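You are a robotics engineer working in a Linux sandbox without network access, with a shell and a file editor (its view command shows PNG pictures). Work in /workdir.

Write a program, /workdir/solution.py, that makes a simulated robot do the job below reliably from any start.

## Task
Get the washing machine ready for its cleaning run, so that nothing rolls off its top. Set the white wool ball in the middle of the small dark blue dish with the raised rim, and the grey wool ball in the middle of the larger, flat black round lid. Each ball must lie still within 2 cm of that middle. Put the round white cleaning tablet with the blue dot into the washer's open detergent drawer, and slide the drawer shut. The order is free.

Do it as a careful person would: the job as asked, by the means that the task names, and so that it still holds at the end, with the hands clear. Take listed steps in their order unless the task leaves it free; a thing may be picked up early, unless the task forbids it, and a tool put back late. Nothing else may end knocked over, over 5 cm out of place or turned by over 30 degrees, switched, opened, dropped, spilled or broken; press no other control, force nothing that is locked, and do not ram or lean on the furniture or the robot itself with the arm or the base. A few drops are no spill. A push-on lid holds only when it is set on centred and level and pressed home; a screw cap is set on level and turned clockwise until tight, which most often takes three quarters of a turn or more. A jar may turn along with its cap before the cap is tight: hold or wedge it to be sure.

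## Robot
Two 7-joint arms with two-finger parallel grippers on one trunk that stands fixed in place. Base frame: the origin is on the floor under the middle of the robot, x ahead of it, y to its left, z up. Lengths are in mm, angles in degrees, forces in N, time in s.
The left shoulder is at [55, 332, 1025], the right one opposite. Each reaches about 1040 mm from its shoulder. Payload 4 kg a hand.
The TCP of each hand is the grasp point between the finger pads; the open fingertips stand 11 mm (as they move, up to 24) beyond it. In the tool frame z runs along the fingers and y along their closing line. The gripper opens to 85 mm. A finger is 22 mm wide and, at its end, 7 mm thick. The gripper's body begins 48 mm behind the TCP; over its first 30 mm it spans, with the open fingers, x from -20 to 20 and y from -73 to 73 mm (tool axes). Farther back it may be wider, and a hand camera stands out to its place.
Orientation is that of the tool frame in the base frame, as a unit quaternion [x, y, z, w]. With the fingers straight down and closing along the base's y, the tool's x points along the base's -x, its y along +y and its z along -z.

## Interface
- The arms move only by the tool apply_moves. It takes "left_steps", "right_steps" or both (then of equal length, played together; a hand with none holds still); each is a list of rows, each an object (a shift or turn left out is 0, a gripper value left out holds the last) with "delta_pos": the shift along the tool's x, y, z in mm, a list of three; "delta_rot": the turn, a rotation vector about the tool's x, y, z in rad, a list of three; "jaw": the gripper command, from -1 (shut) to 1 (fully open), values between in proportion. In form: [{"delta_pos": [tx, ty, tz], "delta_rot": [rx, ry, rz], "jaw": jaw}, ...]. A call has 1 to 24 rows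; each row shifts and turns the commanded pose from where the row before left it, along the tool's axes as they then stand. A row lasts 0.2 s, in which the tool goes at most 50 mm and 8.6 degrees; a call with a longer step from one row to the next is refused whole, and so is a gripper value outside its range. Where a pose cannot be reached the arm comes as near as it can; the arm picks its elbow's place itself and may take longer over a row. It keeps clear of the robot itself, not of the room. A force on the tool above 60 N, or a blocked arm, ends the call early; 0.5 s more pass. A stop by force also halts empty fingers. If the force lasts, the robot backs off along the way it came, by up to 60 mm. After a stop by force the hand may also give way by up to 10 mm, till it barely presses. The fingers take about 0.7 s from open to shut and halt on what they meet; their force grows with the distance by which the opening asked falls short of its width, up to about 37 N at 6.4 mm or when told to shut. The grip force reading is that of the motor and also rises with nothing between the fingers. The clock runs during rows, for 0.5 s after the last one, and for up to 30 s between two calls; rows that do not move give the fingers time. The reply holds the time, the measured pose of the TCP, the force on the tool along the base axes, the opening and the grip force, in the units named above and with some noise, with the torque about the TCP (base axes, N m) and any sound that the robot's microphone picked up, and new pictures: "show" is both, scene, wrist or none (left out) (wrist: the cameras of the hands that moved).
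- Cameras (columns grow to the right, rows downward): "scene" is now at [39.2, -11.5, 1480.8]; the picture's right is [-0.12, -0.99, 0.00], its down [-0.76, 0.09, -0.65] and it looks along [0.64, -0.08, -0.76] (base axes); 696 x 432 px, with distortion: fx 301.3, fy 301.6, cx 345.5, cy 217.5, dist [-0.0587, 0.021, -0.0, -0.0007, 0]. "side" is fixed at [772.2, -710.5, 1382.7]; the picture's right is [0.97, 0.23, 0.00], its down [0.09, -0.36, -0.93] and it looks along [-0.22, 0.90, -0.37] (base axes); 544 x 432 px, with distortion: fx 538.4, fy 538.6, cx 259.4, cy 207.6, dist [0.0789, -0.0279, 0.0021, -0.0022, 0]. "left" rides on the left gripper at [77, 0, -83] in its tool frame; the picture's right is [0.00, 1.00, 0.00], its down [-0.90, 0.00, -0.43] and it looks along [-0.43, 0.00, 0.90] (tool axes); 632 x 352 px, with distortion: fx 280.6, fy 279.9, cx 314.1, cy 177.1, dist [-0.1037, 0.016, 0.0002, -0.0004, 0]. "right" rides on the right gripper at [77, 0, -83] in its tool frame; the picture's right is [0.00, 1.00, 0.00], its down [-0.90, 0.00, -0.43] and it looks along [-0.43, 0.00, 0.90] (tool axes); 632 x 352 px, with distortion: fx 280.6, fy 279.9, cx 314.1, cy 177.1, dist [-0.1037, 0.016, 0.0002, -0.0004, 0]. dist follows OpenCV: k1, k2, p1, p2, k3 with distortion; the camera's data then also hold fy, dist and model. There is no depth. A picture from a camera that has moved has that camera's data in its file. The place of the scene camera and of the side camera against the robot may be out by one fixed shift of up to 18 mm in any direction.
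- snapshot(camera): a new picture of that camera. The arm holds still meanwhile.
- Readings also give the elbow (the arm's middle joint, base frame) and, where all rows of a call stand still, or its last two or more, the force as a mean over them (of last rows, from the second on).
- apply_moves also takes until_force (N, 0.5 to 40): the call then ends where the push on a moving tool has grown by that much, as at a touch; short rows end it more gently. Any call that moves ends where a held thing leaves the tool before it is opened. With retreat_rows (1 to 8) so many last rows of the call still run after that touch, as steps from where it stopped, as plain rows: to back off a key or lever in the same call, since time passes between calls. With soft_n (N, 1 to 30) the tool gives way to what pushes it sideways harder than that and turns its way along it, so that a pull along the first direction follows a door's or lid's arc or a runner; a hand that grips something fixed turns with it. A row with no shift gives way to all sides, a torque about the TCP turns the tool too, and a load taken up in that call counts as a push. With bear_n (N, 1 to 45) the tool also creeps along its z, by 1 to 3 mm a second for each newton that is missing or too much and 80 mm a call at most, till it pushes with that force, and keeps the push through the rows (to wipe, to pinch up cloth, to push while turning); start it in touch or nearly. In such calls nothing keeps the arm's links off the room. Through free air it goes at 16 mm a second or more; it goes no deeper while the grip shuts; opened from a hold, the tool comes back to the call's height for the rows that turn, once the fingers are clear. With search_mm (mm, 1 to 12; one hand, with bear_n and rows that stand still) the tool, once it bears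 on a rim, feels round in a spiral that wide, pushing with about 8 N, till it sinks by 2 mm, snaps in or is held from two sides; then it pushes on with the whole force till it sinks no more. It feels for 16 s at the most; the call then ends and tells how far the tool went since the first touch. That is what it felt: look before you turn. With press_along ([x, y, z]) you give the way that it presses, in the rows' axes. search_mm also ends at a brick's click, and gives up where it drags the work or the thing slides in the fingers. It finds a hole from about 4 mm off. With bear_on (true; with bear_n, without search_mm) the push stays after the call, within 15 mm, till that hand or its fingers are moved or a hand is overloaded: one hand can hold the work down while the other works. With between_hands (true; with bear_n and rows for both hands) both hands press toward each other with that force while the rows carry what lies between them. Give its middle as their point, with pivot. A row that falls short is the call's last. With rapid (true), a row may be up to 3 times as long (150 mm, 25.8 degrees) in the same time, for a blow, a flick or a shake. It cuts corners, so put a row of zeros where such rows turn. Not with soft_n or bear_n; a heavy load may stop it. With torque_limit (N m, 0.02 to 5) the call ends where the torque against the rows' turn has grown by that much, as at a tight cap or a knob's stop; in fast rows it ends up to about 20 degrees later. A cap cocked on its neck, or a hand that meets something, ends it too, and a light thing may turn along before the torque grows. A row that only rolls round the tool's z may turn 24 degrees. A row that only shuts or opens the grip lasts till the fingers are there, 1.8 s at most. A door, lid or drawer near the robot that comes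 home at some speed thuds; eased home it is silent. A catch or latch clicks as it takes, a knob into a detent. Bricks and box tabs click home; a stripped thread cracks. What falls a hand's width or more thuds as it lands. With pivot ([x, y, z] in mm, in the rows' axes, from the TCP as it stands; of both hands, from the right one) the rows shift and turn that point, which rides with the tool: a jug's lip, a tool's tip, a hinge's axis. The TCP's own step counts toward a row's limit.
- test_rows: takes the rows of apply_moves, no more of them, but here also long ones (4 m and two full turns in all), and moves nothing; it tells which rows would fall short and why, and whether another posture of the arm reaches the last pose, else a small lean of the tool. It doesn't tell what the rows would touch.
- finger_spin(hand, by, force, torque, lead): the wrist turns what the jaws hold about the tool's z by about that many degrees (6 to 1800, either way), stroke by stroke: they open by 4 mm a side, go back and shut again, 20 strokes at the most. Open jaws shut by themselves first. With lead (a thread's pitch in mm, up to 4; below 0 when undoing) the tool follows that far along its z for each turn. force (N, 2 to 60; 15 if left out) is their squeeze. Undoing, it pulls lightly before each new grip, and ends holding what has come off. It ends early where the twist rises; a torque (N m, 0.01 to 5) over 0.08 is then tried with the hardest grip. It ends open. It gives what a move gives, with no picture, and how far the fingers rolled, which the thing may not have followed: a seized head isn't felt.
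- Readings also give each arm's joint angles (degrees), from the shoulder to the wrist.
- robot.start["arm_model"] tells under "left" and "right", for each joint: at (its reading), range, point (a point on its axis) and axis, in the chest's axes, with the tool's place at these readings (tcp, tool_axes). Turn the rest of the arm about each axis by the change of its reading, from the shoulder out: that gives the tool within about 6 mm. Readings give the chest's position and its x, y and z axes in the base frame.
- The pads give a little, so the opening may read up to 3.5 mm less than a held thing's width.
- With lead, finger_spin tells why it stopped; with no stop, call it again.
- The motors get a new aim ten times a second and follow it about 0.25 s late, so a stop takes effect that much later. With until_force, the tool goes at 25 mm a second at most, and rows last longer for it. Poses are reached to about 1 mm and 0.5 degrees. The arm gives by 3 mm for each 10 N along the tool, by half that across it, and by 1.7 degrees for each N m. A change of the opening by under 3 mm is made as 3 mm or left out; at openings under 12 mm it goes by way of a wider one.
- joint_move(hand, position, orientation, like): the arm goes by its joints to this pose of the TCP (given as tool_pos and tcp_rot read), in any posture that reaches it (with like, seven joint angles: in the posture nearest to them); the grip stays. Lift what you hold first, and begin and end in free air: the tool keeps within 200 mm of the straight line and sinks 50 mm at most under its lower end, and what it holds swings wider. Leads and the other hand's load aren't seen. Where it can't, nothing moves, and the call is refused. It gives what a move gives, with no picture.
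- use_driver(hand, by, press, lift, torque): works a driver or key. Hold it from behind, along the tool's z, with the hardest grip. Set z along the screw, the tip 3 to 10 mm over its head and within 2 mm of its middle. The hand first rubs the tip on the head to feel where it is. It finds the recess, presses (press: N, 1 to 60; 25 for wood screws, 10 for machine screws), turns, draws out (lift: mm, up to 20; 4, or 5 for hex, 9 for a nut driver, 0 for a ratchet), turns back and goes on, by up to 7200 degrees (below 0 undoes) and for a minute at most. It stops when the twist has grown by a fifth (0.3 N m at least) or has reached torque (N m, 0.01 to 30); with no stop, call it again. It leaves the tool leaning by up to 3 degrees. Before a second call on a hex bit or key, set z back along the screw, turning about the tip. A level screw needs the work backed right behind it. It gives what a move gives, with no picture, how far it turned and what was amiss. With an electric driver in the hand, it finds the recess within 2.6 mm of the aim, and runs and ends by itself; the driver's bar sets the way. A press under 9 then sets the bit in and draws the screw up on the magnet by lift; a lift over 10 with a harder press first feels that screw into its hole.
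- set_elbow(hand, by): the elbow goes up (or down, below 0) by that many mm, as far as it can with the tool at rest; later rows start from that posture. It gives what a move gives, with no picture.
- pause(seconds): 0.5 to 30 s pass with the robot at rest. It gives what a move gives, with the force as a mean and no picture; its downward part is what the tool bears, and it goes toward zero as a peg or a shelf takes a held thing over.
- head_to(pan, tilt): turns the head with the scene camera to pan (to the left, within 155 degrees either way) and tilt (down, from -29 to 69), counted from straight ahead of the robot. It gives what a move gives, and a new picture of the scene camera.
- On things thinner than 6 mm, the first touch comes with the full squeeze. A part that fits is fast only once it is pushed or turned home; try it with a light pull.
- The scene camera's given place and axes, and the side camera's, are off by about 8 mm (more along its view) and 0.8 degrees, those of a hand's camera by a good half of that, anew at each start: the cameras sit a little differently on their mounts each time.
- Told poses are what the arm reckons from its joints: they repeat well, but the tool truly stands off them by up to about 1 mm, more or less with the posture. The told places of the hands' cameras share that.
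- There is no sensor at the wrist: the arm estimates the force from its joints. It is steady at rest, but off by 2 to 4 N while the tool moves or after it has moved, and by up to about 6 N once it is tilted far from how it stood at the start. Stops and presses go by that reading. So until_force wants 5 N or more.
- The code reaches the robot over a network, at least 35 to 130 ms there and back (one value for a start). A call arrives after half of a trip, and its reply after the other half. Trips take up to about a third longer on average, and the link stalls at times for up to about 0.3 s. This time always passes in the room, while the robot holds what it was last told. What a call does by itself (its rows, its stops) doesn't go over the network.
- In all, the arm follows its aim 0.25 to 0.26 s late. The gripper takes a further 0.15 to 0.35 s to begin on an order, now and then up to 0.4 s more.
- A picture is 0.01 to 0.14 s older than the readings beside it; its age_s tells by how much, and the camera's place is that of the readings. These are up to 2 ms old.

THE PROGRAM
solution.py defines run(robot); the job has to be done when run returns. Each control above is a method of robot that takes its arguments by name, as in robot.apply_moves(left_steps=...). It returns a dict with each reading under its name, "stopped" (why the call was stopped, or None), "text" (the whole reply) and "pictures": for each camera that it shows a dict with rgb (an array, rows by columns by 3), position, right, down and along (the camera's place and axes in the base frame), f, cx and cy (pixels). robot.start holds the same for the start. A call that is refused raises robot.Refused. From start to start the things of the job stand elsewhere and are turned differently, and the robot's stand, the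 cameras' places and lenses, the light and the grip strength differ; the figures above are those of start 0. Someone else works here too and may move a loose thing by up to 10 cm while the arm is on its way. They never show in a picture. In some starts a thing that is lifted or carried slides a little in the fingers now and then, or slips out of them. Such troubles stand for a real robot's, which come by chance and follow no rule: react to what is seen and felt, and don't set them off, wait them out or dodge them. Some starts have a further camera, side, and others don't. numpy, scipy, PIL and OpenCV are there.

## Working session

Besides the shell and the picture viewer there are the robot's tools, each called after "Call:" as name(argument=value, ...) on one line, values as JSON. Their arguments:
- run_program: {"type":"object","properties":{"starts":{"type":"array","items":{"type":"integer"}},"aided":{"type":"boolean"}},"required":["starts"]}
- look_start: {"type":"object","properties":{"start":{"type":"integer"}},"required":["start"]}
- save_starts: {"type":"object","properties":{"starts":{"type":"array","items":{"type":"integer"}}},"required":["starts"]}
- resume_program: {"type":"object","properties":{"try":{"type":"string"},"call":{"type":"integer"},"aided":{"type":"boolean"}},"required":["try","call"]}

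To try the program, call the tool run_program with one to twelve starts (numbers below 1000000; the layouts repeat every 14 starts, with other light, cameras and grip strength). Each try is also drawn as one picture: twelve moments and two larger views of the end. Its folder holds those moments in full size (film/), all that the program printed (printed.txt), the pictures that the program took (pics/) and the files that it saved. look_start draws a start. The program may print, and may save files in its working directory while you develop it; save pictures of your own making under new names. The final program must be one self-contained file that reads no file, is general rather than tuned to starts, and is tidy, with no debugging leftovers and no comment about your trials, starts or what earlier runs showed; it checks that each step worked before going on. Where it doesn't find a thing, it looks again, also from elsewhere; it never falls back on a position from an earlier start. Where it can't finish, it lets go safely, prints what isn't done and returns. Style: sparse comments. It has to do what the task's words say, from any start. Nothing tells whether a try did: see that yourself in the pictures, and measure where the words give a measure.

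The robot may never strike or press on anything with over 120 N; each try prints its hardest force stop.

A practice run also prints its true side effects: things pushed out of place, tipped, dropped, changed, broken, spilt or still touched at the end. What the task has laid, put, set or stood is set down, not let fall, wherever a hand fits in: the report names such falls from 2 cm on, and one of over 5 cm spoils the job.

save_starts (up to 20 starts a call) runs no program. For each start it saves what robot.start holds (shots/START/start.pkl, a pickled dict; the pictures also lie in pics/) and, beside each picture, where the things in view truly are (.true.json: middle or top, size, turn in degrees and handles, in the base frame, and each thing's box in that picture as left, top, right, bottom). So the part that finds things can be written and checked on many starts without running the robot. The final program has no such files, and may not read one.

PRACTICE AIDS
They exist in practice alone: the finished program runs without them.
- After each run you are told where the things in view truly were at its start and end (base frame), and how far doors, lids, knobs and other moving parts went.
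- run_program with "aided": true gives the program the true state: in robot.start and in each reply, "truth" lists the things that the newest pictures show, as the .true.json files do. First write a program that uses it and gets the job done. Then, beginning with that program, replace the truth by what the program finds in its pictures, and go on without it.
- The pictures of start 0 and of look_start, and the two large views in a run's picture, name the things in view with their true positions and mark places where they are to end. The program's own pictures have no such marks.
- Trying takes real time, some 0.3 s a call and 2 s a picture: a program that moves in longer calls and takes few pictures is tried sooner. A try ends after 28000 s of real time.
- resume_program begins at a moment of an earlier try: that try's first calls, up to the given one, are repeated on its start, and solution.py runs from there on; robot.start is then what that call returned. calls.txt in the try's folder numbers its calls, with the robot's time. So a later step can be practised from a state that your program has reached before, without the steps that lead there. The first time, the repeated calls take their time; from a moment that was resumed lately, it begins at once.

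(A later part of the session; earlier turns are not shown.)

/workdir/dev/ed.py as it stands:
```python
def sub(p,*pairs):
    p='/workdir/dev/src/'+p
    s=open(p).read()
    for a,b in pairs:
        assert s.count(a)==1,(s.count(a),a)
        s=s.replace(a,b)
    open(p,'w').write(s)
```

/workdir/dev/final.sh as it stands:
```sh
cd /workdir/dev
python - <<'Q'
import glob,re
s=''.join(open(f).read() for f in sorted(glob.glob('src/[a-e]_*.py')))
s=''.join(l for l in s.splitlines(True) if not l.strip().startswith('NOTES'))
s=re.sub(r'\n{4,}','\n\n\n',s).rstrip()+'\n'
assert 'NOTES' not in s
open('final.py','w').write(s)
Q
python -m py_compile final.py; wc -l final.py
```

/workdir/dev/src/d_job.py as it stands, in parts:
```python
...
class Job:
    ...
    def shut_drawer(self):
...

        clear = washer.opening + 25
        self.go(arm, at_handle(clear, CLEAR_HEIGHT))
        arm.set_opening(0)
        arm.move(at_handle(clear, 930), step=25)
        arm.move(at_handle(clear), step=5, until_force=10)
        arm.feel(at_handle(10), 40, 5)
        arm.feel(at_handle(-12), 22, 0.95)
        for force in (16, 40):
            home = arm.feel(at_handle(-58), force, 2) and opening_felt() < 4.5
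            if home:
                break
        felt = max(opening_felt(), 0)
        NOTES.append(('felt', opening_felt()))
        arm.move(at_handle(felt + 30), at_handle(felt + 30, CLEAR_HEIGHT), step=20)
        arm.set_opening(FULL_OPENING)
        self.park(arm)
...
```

```bash
cd /workdir/dev; for r in ../runs/028*; do grep "feel.*shut_drawer" $r/trace.txt | sed 's/.* p=\[\([0-9.]*\),.* F=\[\([-0-9.]*\),.*stop=\(.\{4\}\)\(.\{0,14\}\).*/\1:\2:\3\4/' | tr '\n' ' '; grep "feel.*shut_drawer" $r/trace.txt | grep -o -i "click[a-z ]*\|thud[a-z ]*" | tr '\n' ' '; echo; done
```

```text
409.6:-5.7:None |  430.0:-2.4:None |  444.7:-14.9:None | heard: thud 444.7:-3.4:stopped in row 7 ( thud 
356.3:-4.4:None |  379.9:-5.2:None |  395.1:-13.1:None |  395.0:-3.7:stopped in row 7 ( 
360.1:-5.5:None |  380.6:-6.4:None |  394.7:-14.6:None |  394.6:-2.2:stopped in row 7 ( 
355.5:-2.6:None |  379.2:-3.5:None |  392.1:-13.7:None |  394.2:-1.0:stopped in row 8 ( 
358.5:-4.5:None |  383.5:-2.7:None |  394.6:-17.2:None | heard: thud 394.5:-1.5:stopped in row 7 ( thud 
406.2:-5.2:None |  430.6:-5.8:None |  442.7:-21.7:None |  444.9:-5.1:stopped in row 7 ( 
```

```bash
cd /workdir/dev; python - <<'P'
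from ed import sub
sub('d_job.py',("for force in (16, 40):","for force in (24, 40):"))
P
for s in 53 61; do grep -v "^ *\(try\|shade\|fit\|sharp\)" ../runs/028_start$s/trace.txt | grep -B6 -A2 "left the tool" | cut -c1-140; grep "TRUE washer" ../runs/028_start$s/trace.txt | head -7 | cut -c33- | tr '\n' ' '; done
```

```text
33 apply take_tablet:1003<load_tablet:1046 t=58.6 r p=[537.1, -267.3, 994.4] F=[-0.6, 1.4, -0.1] w=66.4 g=0.0 stop=None | 
34 apply set_opening:654<grip:660<take_tablet:1004 t=60.0 r p=[537.0, -267.3, 994.4] F=[-0.5, 1.6, 0.1] w=43.1 g=19.1 stop=None | 
    TRUE washer cleaning tablet [537.0, -266.0, 979.0]
35 apply settle:657<grip:661<take_tablet:1004 t=60.9 r p=[537.0, -267.3, 994.4] F=[-0.6, 1.6, 0.2] w=43.1 g=19.6 stop=None | 
36 apply take_tablet:1006<load_tablet:1046 t=62.1 r p=[537.1, -267.6, 1022.8] F=[-1.3, 0.7, -1.6] w=43.1 g=19.2 stop=None | 
    TRUE washer cleaning tablet [537.0, -266.0, 1007.0]
37 apply load_tablet:1047 t=63.7 r p=[540.5, -185.8, 1022.5] F=[-0.1, 0.9, -0.4] w=32.5 g=0.1 stop=stopped in row 6 (right hand): the held t
    TRUE washer cleaning tablet [552.0, -201.0, 979.0]
38 apply settle:657<withdraw:1218 t=64.7 l p=[320.7, 498.6, 1229.9] F=[0.0, -0.3, -1.8] w=85.1 g=0.2 stop=None | 
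[536.0, -351.0, 979.0] [538.0, -302.0, 979.0] [539.0, -265.0, 979.0] [537.0, -266.0, 979.0] [537.0, -266.0, 1007.0] [552.0, -201.0, 979.0] [552.0, -201.0, 1005.0] 32 apply take_tablet:1002<load_tablet:1046 t=58.1 r p=[559.1, -294.0, 1017.0] F=[-1.2, -0.5, 0.4] w=66.4 g=0.1 stop=None | 
33 apply take_tablet:1003<load_tablet:1046 t=59.7 r p=[558.7, -294.1, 994.4] F=[-1.7, 0.0, 1.1] w=66.1 g=0.0 stop=None | 
34 apply set_opening:654<grip:660<take_tablet:1004 t=61.2 r p=[558.7, -294.1, 994.7] F=[-1.1, -0.4, 1.4] w=43.5 g=24.9 stop=None | 
35 apply settle:657<grip:661<take_tablet:1004 t=62.2 r p=[558.7, -294.1, 994.7] F=[-1.1, -0.4, 1.5] w=43.5 g=24.7 stop=None | 
36 apply take_tablet:1006<load_tablet:1046 t=63.4 r p=[558.6, -294.2, 1023.3] F=[-0.2, 0.8, -1.2] w=43.5 g=24.5 stop=None | 
    TRUE washer cleaning tablet [559.0, -295.0, 1007.0]
37 apply load_tablet:1047 t=68.8 r p=[600.8, 75.4, 1023.0] F=[-1.4, -1.4, -2.7] w=31.9 g=0.1 stop=stopped in row 24 (right hand): the held t
    TRUE washer cleaning tablet [604.0, 52.0, 979.0]
38 apply settle:657<withdraw:1218 t=69.9 l p=[320.0, 499.4, 1230.2] F=[-0.8, -0.3, -1.2] w=85.3 g=0.0 stop=None | 
[594.0, -351.0, 979.0] [563.0, -301.0, 979.0] [559.0, -294.0, 979.0] [559.0, -295.0, 1007.0] [604.0, 52.0, 979.0] [604.0, 52.0, 1007.0] [614.0, 162.0, 1005.0] 
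```

```bash
cd /workdir/dev && sh final.sh && cp final.py /workdir/solution.py && wc /workdir/solution.py && awk 'length>120' /workdir/solution.py; python3 -m py_compile /workdir/solution.py && echo ok; sed -n 1,330p /workdir/solution.py
```

```text
1273 final.py
 1273  6771 58981 /workdir/solution.py
ok
"""Get the washer ready: tablet into the drawer, drawer shut, each wool ball onto its rest.

Lengths are in mm, angles in degrees, forces in N. A hand pose is
[x, y, z, lean toward x, lean toward y, yaw of the camera's side].
"""
from itertools import islice, product

import cv2
import numpy as np
from scipy.optimize import least_squares
from scipy.spatial import cKDTree
from scipy.spatial.transform import Rotation

UP = np.array([0.0, 0.0, 1.0])

# The washer. Its frame lies on the drawer's middle line, under the front edge of the top.
TOP = 970.0
TOP_EXTENT = np.array([[0.0, -577.0], [725.0, 117.0]])
DRAWER_FLOOR = 868.0
DRAWER_TRAVEL = 170.0
PANEL_BACK = 4.5
HANDLE_FRONT, HANDLE_HEIGHT = -79.5, 877.0
WASHER_BODY = ((-50, -577, 0), (725, 117, TOP))
FURNITURE = [((100, 156, 0), (900, 1000, 2500)),      # cupboard and side wall
             ((0, -1400, 0), (900, -577, 930))]       # dryer

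# Radius, height, and the height of the face that a thing can lie on.
SIZES = {'white ball': (33.0, 66.0, 0.0), 'grey ball': (33.0, 66.0, 0.0), 'tablet': (22.0, 18.0, 0.0),
         'dish': (55.5, 18.0, 4.0), 'lid': (70.0, 12.0, 12.0)}
RESTS = {'grey ball': 'lid', 'white ball': 'dish'}
BALL_RADIUS = 33.0
# Least and most brightness against the washer's top, and the strongest tint.
COLOURS = {'white ball': (0.33, 3, 1.5), 'grey ball': (0.17, 1.1, 1.5), 'tablet': (0.2, 3, 2),
           'dish': (0, 0.4, 2), 'lid': (0, 0.4, 2)}
WHITE_FROM = 0.82
# Pixels for each mm that it takes to know the tablet when it lies on its dot.
PLAIN_TABLET_SCALE = 0.6

FULL_OPENING = 85.0
GRIP = 32.0
# A squeezed ball sinks, so the fingers take it and leave it this far under its middle.
BALL_SINK = 5.0
# A held thing's middle in the tool frame.
HELD_AT = {'white ball': (4.0, 0.0, 1.0), 'grey ball': (4.0, 0.0, 1.0), 'tablet': (0.0, 0.0, 15.5)}
# The hand as spheres (x, y, z, radius) in the tool frame.
HAND_BODY = np.array([
    (0, 0, -72, 26), (0, 30, -72, 22), (0, -30, -72, 22), (0, 53, -62, 21), (0, -53, -62, 21),
    (0, 45, -90, 21), (0, -45, -90, 21), (0, 0, -118, 42), (0, 0, -155, 45), (0, 0, -195, 45),
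    (0, 0, -235, 46), (0, 0, -275, 48), (0, 0, -310, 58), (-43, 0, -96, 17), (-43, 0, -116, 17),
    (85, 0, -96, 21), (55, 0, -115, 14), (66, 25, -157, 27), (66, -25, -157, 27)], float)


class Setback(Exception):
    """A step did not work out."""


def unit(v):
    return v / np.maximum(np.linalg.norm(v, axis=-1, keepdims=True), 1e-9)


def flat_distance(a, b):
    return float(np.linalg.norm(np.asarray(a)[:2] - np.asarray(b)[:2]))


def lattice(span, step, dimensions=2):
    ticks = np.arange(-span, span + step / 2, step)
    return np.array(list(product(ticks, repeat=dimensions)))


def patch(centre, span, step):
    """A level square of points."""
    return centre + np.pad(lattice(span, step), ((0, 0), (0, 1)))


def lean_rotation(lean):
    lean = np.reshape(lean, (-1, 2))
    return Rotation.from_rotvec(np.c_[lean[:, 1], -lean[:, 0], np.zeros(len(lean))], degrees=True)


def tool_axes(pose):
    flat = np.reshape(pose, (-1, 6))
    turn = lean_rotation(flat[:, 3:5]) * Rotation.from_euler('z', flat[:, 5:], degrees=True)
    return (turn.as_matrix() * [1, -1, -1]).reshape(np.shape(pose)[:-1] + (3, 3))


def make_pose(point, tilt=0.0, heading=0.0, roll=0.0):
    angle = np.radians(heading)
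    return np.array([*point, tilt * np.cos(angle), tilt * np.sin(angle), heading + roll], float)


def shifted(pose, by):
    return pose + np.r_[by, 0.0, 0.0, 0.0]


def backed_off(pose, distance):
    moved = np.array(pose, float)
    moved[..., :3] -= distance * tool_axes(pose)[..., 2]
    return moved


def subdivide(poses, step, turn):
    """The poses along a path, without the first, at most step and turn apart."""
    out = []
    for a, b in zip(poses[:-1], poses[1:]):
        change = b - a
        count = max(np.linalg.norm(change[:3]) / step, np.linalg.norm(change[3:]) / turn, 1)
        out.extend(np.linspace(a, b, int(np.ceil(count)) + 1)[1:])
    return np.array(out)


class Washer:
    def __init__(self, x, y, yaw, opening):
        self.origin = np.array([x, y, 0.0])
        self.yaw = yaw
        self.opening = opening
        self.axes = Rotation.from_euler('z', yaw, degrees=True).as_matrix()

    def to_base(self, points):
        return np.asarray(points, float) @ self.axes.T + self.origin

    def to_local(self, points):
        return (np.asarray(points, float) - self.origin) @ self.axes

    def covers(self, points, beyond=0.0):
        local = self.to_local(points)[..., :2]
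        return np.all((local > TOP_EXTENT[0] - beyond) & (local < TOP_EXTENT[1] + beyond), axis=-1)


class View:
    """A picture with its camera; shift corrects the camera's place along its own axes."""

    def __init__(self, picture, shift=None):
        self.axes = np.array([picture['right'], picture['down'], picture['along']], float)
        self.position = np.array(picture['position'], float)
        if shift is not None:
            self.position += shift @ self.axes
        self.focal = np.array([picture['f'], picture.get('fy', picture['f'])], float)
        self.middle = np.array([picture['cx'], picture['cy']], float)
        self.distortion = np.array(picture.get('dist', np.zeros(5)), float)
        self.rgb = cv2.GaussianBlur(np.asarray(picture['rgb'], np.float32), (0, 0), 0.7)
        self.grey = self.rgb.mean(2)
        self.log_rgb, self.light = np.log(self.rgb + 12), np.log(self.grey + 12)
        self.open = np.ones(self.grey.shape, np.float32)

    def project(self, points):
        local = (np.asarray(points, float) - self.position) @ self.axes.T
        x, y = (local[..., i] / np.maximum(local[..., 2], 1.0) for i in (0, 1))
        k1, k2, p1, p2, k3 = self.distortion
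        r2 = np.minimum(x * x + y * y, 3.0)
        gain = 1 + r2 * (k1 + r2 * (k2 + r2 * k3))
        bent = np.stack([x * gain + 2 * p1 * x * y + p2 * (r2 + 2 * x * x),
                         y * gain + 2 * p2 * x * y + p1 * (r2 + 2 * y * y)], axis=-1)
        return np.clip(bent * self.focal + self.middle, -5000, 5000)

    def rays(self, pixels):
        """Directions with unit depth."""
        plain = (np.reshape(pixels, (-1, 1, 2)) - self.middle) / self.focal
        straight = cv2.undistortPointsIter(plain, np.eye(3), self.distortion, None, None,
                                           (cv2.TERM_CRITERIA_COUNT, 20, 0))[:, 0]
        return (np.c_[straight, np.ones(len(straight))] @ self.axes).reshape(np.shape(pixels)[:-1] + (3,))

    def scale(self, points):
        """Pixels for each mm at these points."""
        return self.focal[0] / np.maximum((np.asarray(points) - self.position) @ self.axes[2], 30.0)

    def hide(self, points):
        hull = cv2.convexHull(np.round(self.project(points)).astype(np.int32))
        cv2.fillConvexPoly(self.open, hull, 0.0)

    def sees(self, pixels):
        return sample(self.open, pixels) > 0.99

    def slopes(self, blur):
        """The direction of the edges as a doubled angle, faded out where they are faint."""
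        smooth = cv2.GaussianBlur(self.light, (0, 0), blur)
        gx, gy = (cv2.Sobel(smooth, cv2.CV_32F, i, 1 - i, scale=blur / 8) for i in (1, 0))
        return np.dstack([gx * gx - gy * gy, 2 * gx * gy]) / (gx * gx + gy * gy + 0.012 ** 2)[..., None]


def sample(image, pixels):
    flat = np.reshape(pixels, (-1, 2)).astype(np.float32)
    grid = np.pad(flat, ((0, -len(flat) % 256), (0, 0))).reshape(-1, 256, 2)
    values = cv2.remap(image, grid, None, cv2.INTER_LINEAR).reshape(-1, *image.shape[2:])
    return values[:len(flat)].reshape(np.shape(pixels)[:-1] + image.shape[2:])


def image_edges(view, points, tangents):
    """Pixels of an outline and its normals there."""
    pixels = view.project(points)
    along = unit(view.project(points + tangents) - pixels)
    return pixels, np.stack([-along[..., 1], along[..., 0]], axis=-1)


def seen_mean(values, seen):
    """The mean of the values in sight, marked down where many are hidden."""
    return (values * seen).sum(-1) / np.sqrt(np.maximum(seen.sum(-1), 1) * seen.shape[-1])


def outline_score(view, slopes, points, tangents):
    """How well edges run along each outline, -1 to 1."""
    pixels, normals = image_edges(view, points, tangents)
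    nx, ny = normals[..., 0], normals[..., 1]
    slope = sample(slopes, pixels)
    return seen_mean(slope[..., 0] * (nx * nx - ny * ny) + slope[..., 1] * 2 * nx * ny, view.sees(pixels))


def fit_outline(view, outline, guess, reach, polarity=0, slop=1.2):
    """Fits the parameters of outline() to the edges within reach (pixels).

    Returns them, the share of the outline that is in sight, and the share of that which lies on an edge.
    """
    values = np.array(guess, float)
    for span in (reach, max(reach / 2, 3.0), 3.0):
        pixels, normals = image_edges(view, *outline(values))
        offsets = np.arange(-span - 1, span + 1.01, 0.5)
        lines = pixels[:, None] + offsets[:, None] * normals[:, None]
        seen = view.sees(lines).all(1)
        if seen.sum() < 8:
            return values, 0.0, 0.0
        profile = sample(view.grey, lines)
        steps = (profile[:, 4:] - profile[:, :-4]) / (profile.max(1, keepdims=True) + 12)
        steps = np.maximum(polarity * steps, 0) if polarity else np.abs(steps)
        offsets = offsets[2:-2]
        peak = (steps * np.exp(-0.5 * (offsets / span) ** 2)).argmax(1)
        near = np.abs(offsets - offsets[peak][:, None]) <= 1.5
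        strength = (steps * near).max(1)
        weights = (np.maximum(steps - 0.7 * strength[:, None], 0) + 1e-9) * near
        edges = pixels + normals * ((weights * offsets).sum(1) / weights.sum(1))[:, None]
        trust = seen * np.minimum(strength / 0.12, 1)

        def misses(trial):
            return np.sum((view.project(outline(trial)[0]) - edges) * normals, axis=1)

        start = values
        values = least_squares(lambda trial: np.r_[trust * misses(trial), 0.02 * (trial - start)], start,
                               loss='cauchy', f_scale=span / 4, max_nfev=15).x
    crisp = strength > 0.02 + 1.5 * np.minimum(steps[:, 0], steps[:, -1])
    on_edge = seen & crisp & (np.abs(misses(values)) < slop)
    return values, seen.mean(), on_edge.sum() / seen.sum()


def line_outline(lines, spacing):
    points, tangents = [], []
    for a, b in np.array(lines, float):
        count = max(int(np.linalg.norm(b - a) / spacing), 2)
        points.extend(a + (b - a) * (np.arange(count)[:, None] + 0.5) / count)
        tangents.extend([unit(b - a)] * count)
    return np.array(points), np.array(tangents)


def round_outline(name, centres, eye, count=48):
    """The silhouette of a ball or a cylinder, seen from the eye; of the tablet, its top's rim."""
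    radius, height, _ = SIZES[name]
    angles = np.linspace(0, 2 * np.pi, count, endpoint=False)[:, None]
    centres = np.asarray(centres)[..., None, :]
    toward = eye - centres
    axis = unit(toward) if name in RESTS else UP
    first = unit(np.cross(axis, [0.0, 1.0, -0.5]))
    outward = np.cos(angles) * first + np.sin(angles) * np.cross(axis, first)
    if name in RESTS:
        ratio = np.minimum(radius / np.linalg.norm(toward, axis=-1, keepdims=True), 0.9)
        points = centres + radius * (ratio * axis + np.sqrt(1 - ratio ** 2) * outward)
    else:
        wall_in_sight = np.sum(outward * toward, axis=-1, keepdims=True) > radius
        points = centres + radius * outward + np.where(wall_in_sight & (name != 'tablet'), -0.5, 0.5) * height * UP
    return points, np.broadcast_to(np.cross(axis, outward), points.shape)


def mirrored(lines):
    return lines + [((b[0], -b[1], b[2]), (a[0], -a[1], a[2])) for a, b in lines]


DISPLAY = [(-22.5, -377, 943), (-22.5, -477, 943), (-32, -477, 911), (-32, -377, 911)]
BODY_EDGES = [np.concatenate(parts) for parts in zip(
    line_outline([((-30, 117, 967), (700, 117, 967)), ((725, 100, 968), (725, -400, 968)),
                  ((-55, -110, 853), (-55, -560, 853))], 22),
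    line_outline([((1, -95, 950), (1, 95, 950)), ((-5, -106, 960), (-45, -106, 855))], 8),
    line_outline(list(zip(DISPLAY, DISPLAY[1:] + DISPLAY[:1])), 7))]
DRAWER_EDGES = line_outline(mirrored([
    ((4.5, 0, 958), (4.5, 92, 958)), ((-52, 52, 850), (-52, 92, 850)), ((-15, 100, 952), (-48, 100, 856)),
    ((-81, 0, 877), (-81, 38, 877)), ((-69, 0, 877), (-69, 32, 877)), ((-70, 51, 878), (-52, 51, 882)),
    ((10, 87, 918), (70, 87, 918))]), 7)
FINGER_EDGES = line_outline(mirrored([
    ((10.5, -48.2, 8.2), (10.5, -44.2, 8.2)), ((6.5, -42.65, 10.6), (-6.5, -42.65, 10.6)),
    ((-10.7, -42.65, 6), (-10.7, -42.65, -20))]), 1)


def measure_camera_shift(pictures, point, axes):
    """The error in a hand camera's told place, from the open fingers in its pictures; None if they are unclear.

    The point and the axes are those of the tool in the last picture.
    """
    view = View({**pictures[-1], 'rgb': np.mean([picture['rgb'] for picture in pictures], axis=0)})
    points, tangents = point + FINGER_EDGES[0] @ axes.T, FINGER_EDGES[1] @ axes.T
    shifts = lattice(15, 1.5, 3)
    pixels, normals = image_edges(view, points - (shifts @ view.axes)[:, None], tangents)
    contrast = np.tanh(sample(view.light, pixels - 2.5 * normals) - sample(view.light, pixels + 2.5 * normals)).mean(1)
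    shift, _, support = fit_outline(view, lambda s: (points - s @ view.axes, tangents),
                                    shifts[contrast.argmax()], 4, polarity=-1)
    return shift if support > 0.75 else None


def hide_fingers(view, point, axes, opening):
    half, grown = opening / 2, (FULL_OPENING - opening) / 5
    parts = [((-13, 13), (half - 2, half + 11), (-30, 13 + grown)),
             ((-15, 15), (half + 3, half + 18), (-30, 5 + grown)),
             ((-20, 20), (half - 2, 80), (-60, -22 + grown))]
    for side, part in product((-1, 1), parts):
        view.hide(point + (np.array(list(product(*part))) * [1, side, 1]) @ axes.T)


def hide_held(view, name, point, axes, opening):
    radii = [37, opening / 2 + 3, 37] if name in RESTS else [27, 27, 22]
    view.hide(point + (HELD_AT[name] + unit(lattice(3, 1, 3)) * radii) @ axes.T)


def washer_outline(washer, lift=0.0):
    points = np.vstack([BODY_EDGES[0], DRAWER_EDGES[0] - [washer.opening, 0, 0]])
    return washer.to_base(points) + lift * UP, np.vstack([BODY_EDGES[1], DRAWER_EDGES[1]]) @ washer.axes.T


def find_opening(view, washer, lift=0.0):
    """How far the drawer stands open, and how well the picture bears that out."""
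    def outline(opening):
        return (washer.to_base(DRAWER_EDGES[0] - np.multiply.outer(opening, [1, 0, 0]) + lift * UP),
                DRAWER_EDGES[1] @ washer.axes.T)

    openings = np.arange(-6, DRAWER_TRAVEL + 6, 2.0)
    best = openings[outline_score(view, view.slopes(1.5), *outline(openings[:, None])).argmax()]
    (opening,), _, support = fit_outline(view, lambda values: outline(values[0]), [best], 3)
```

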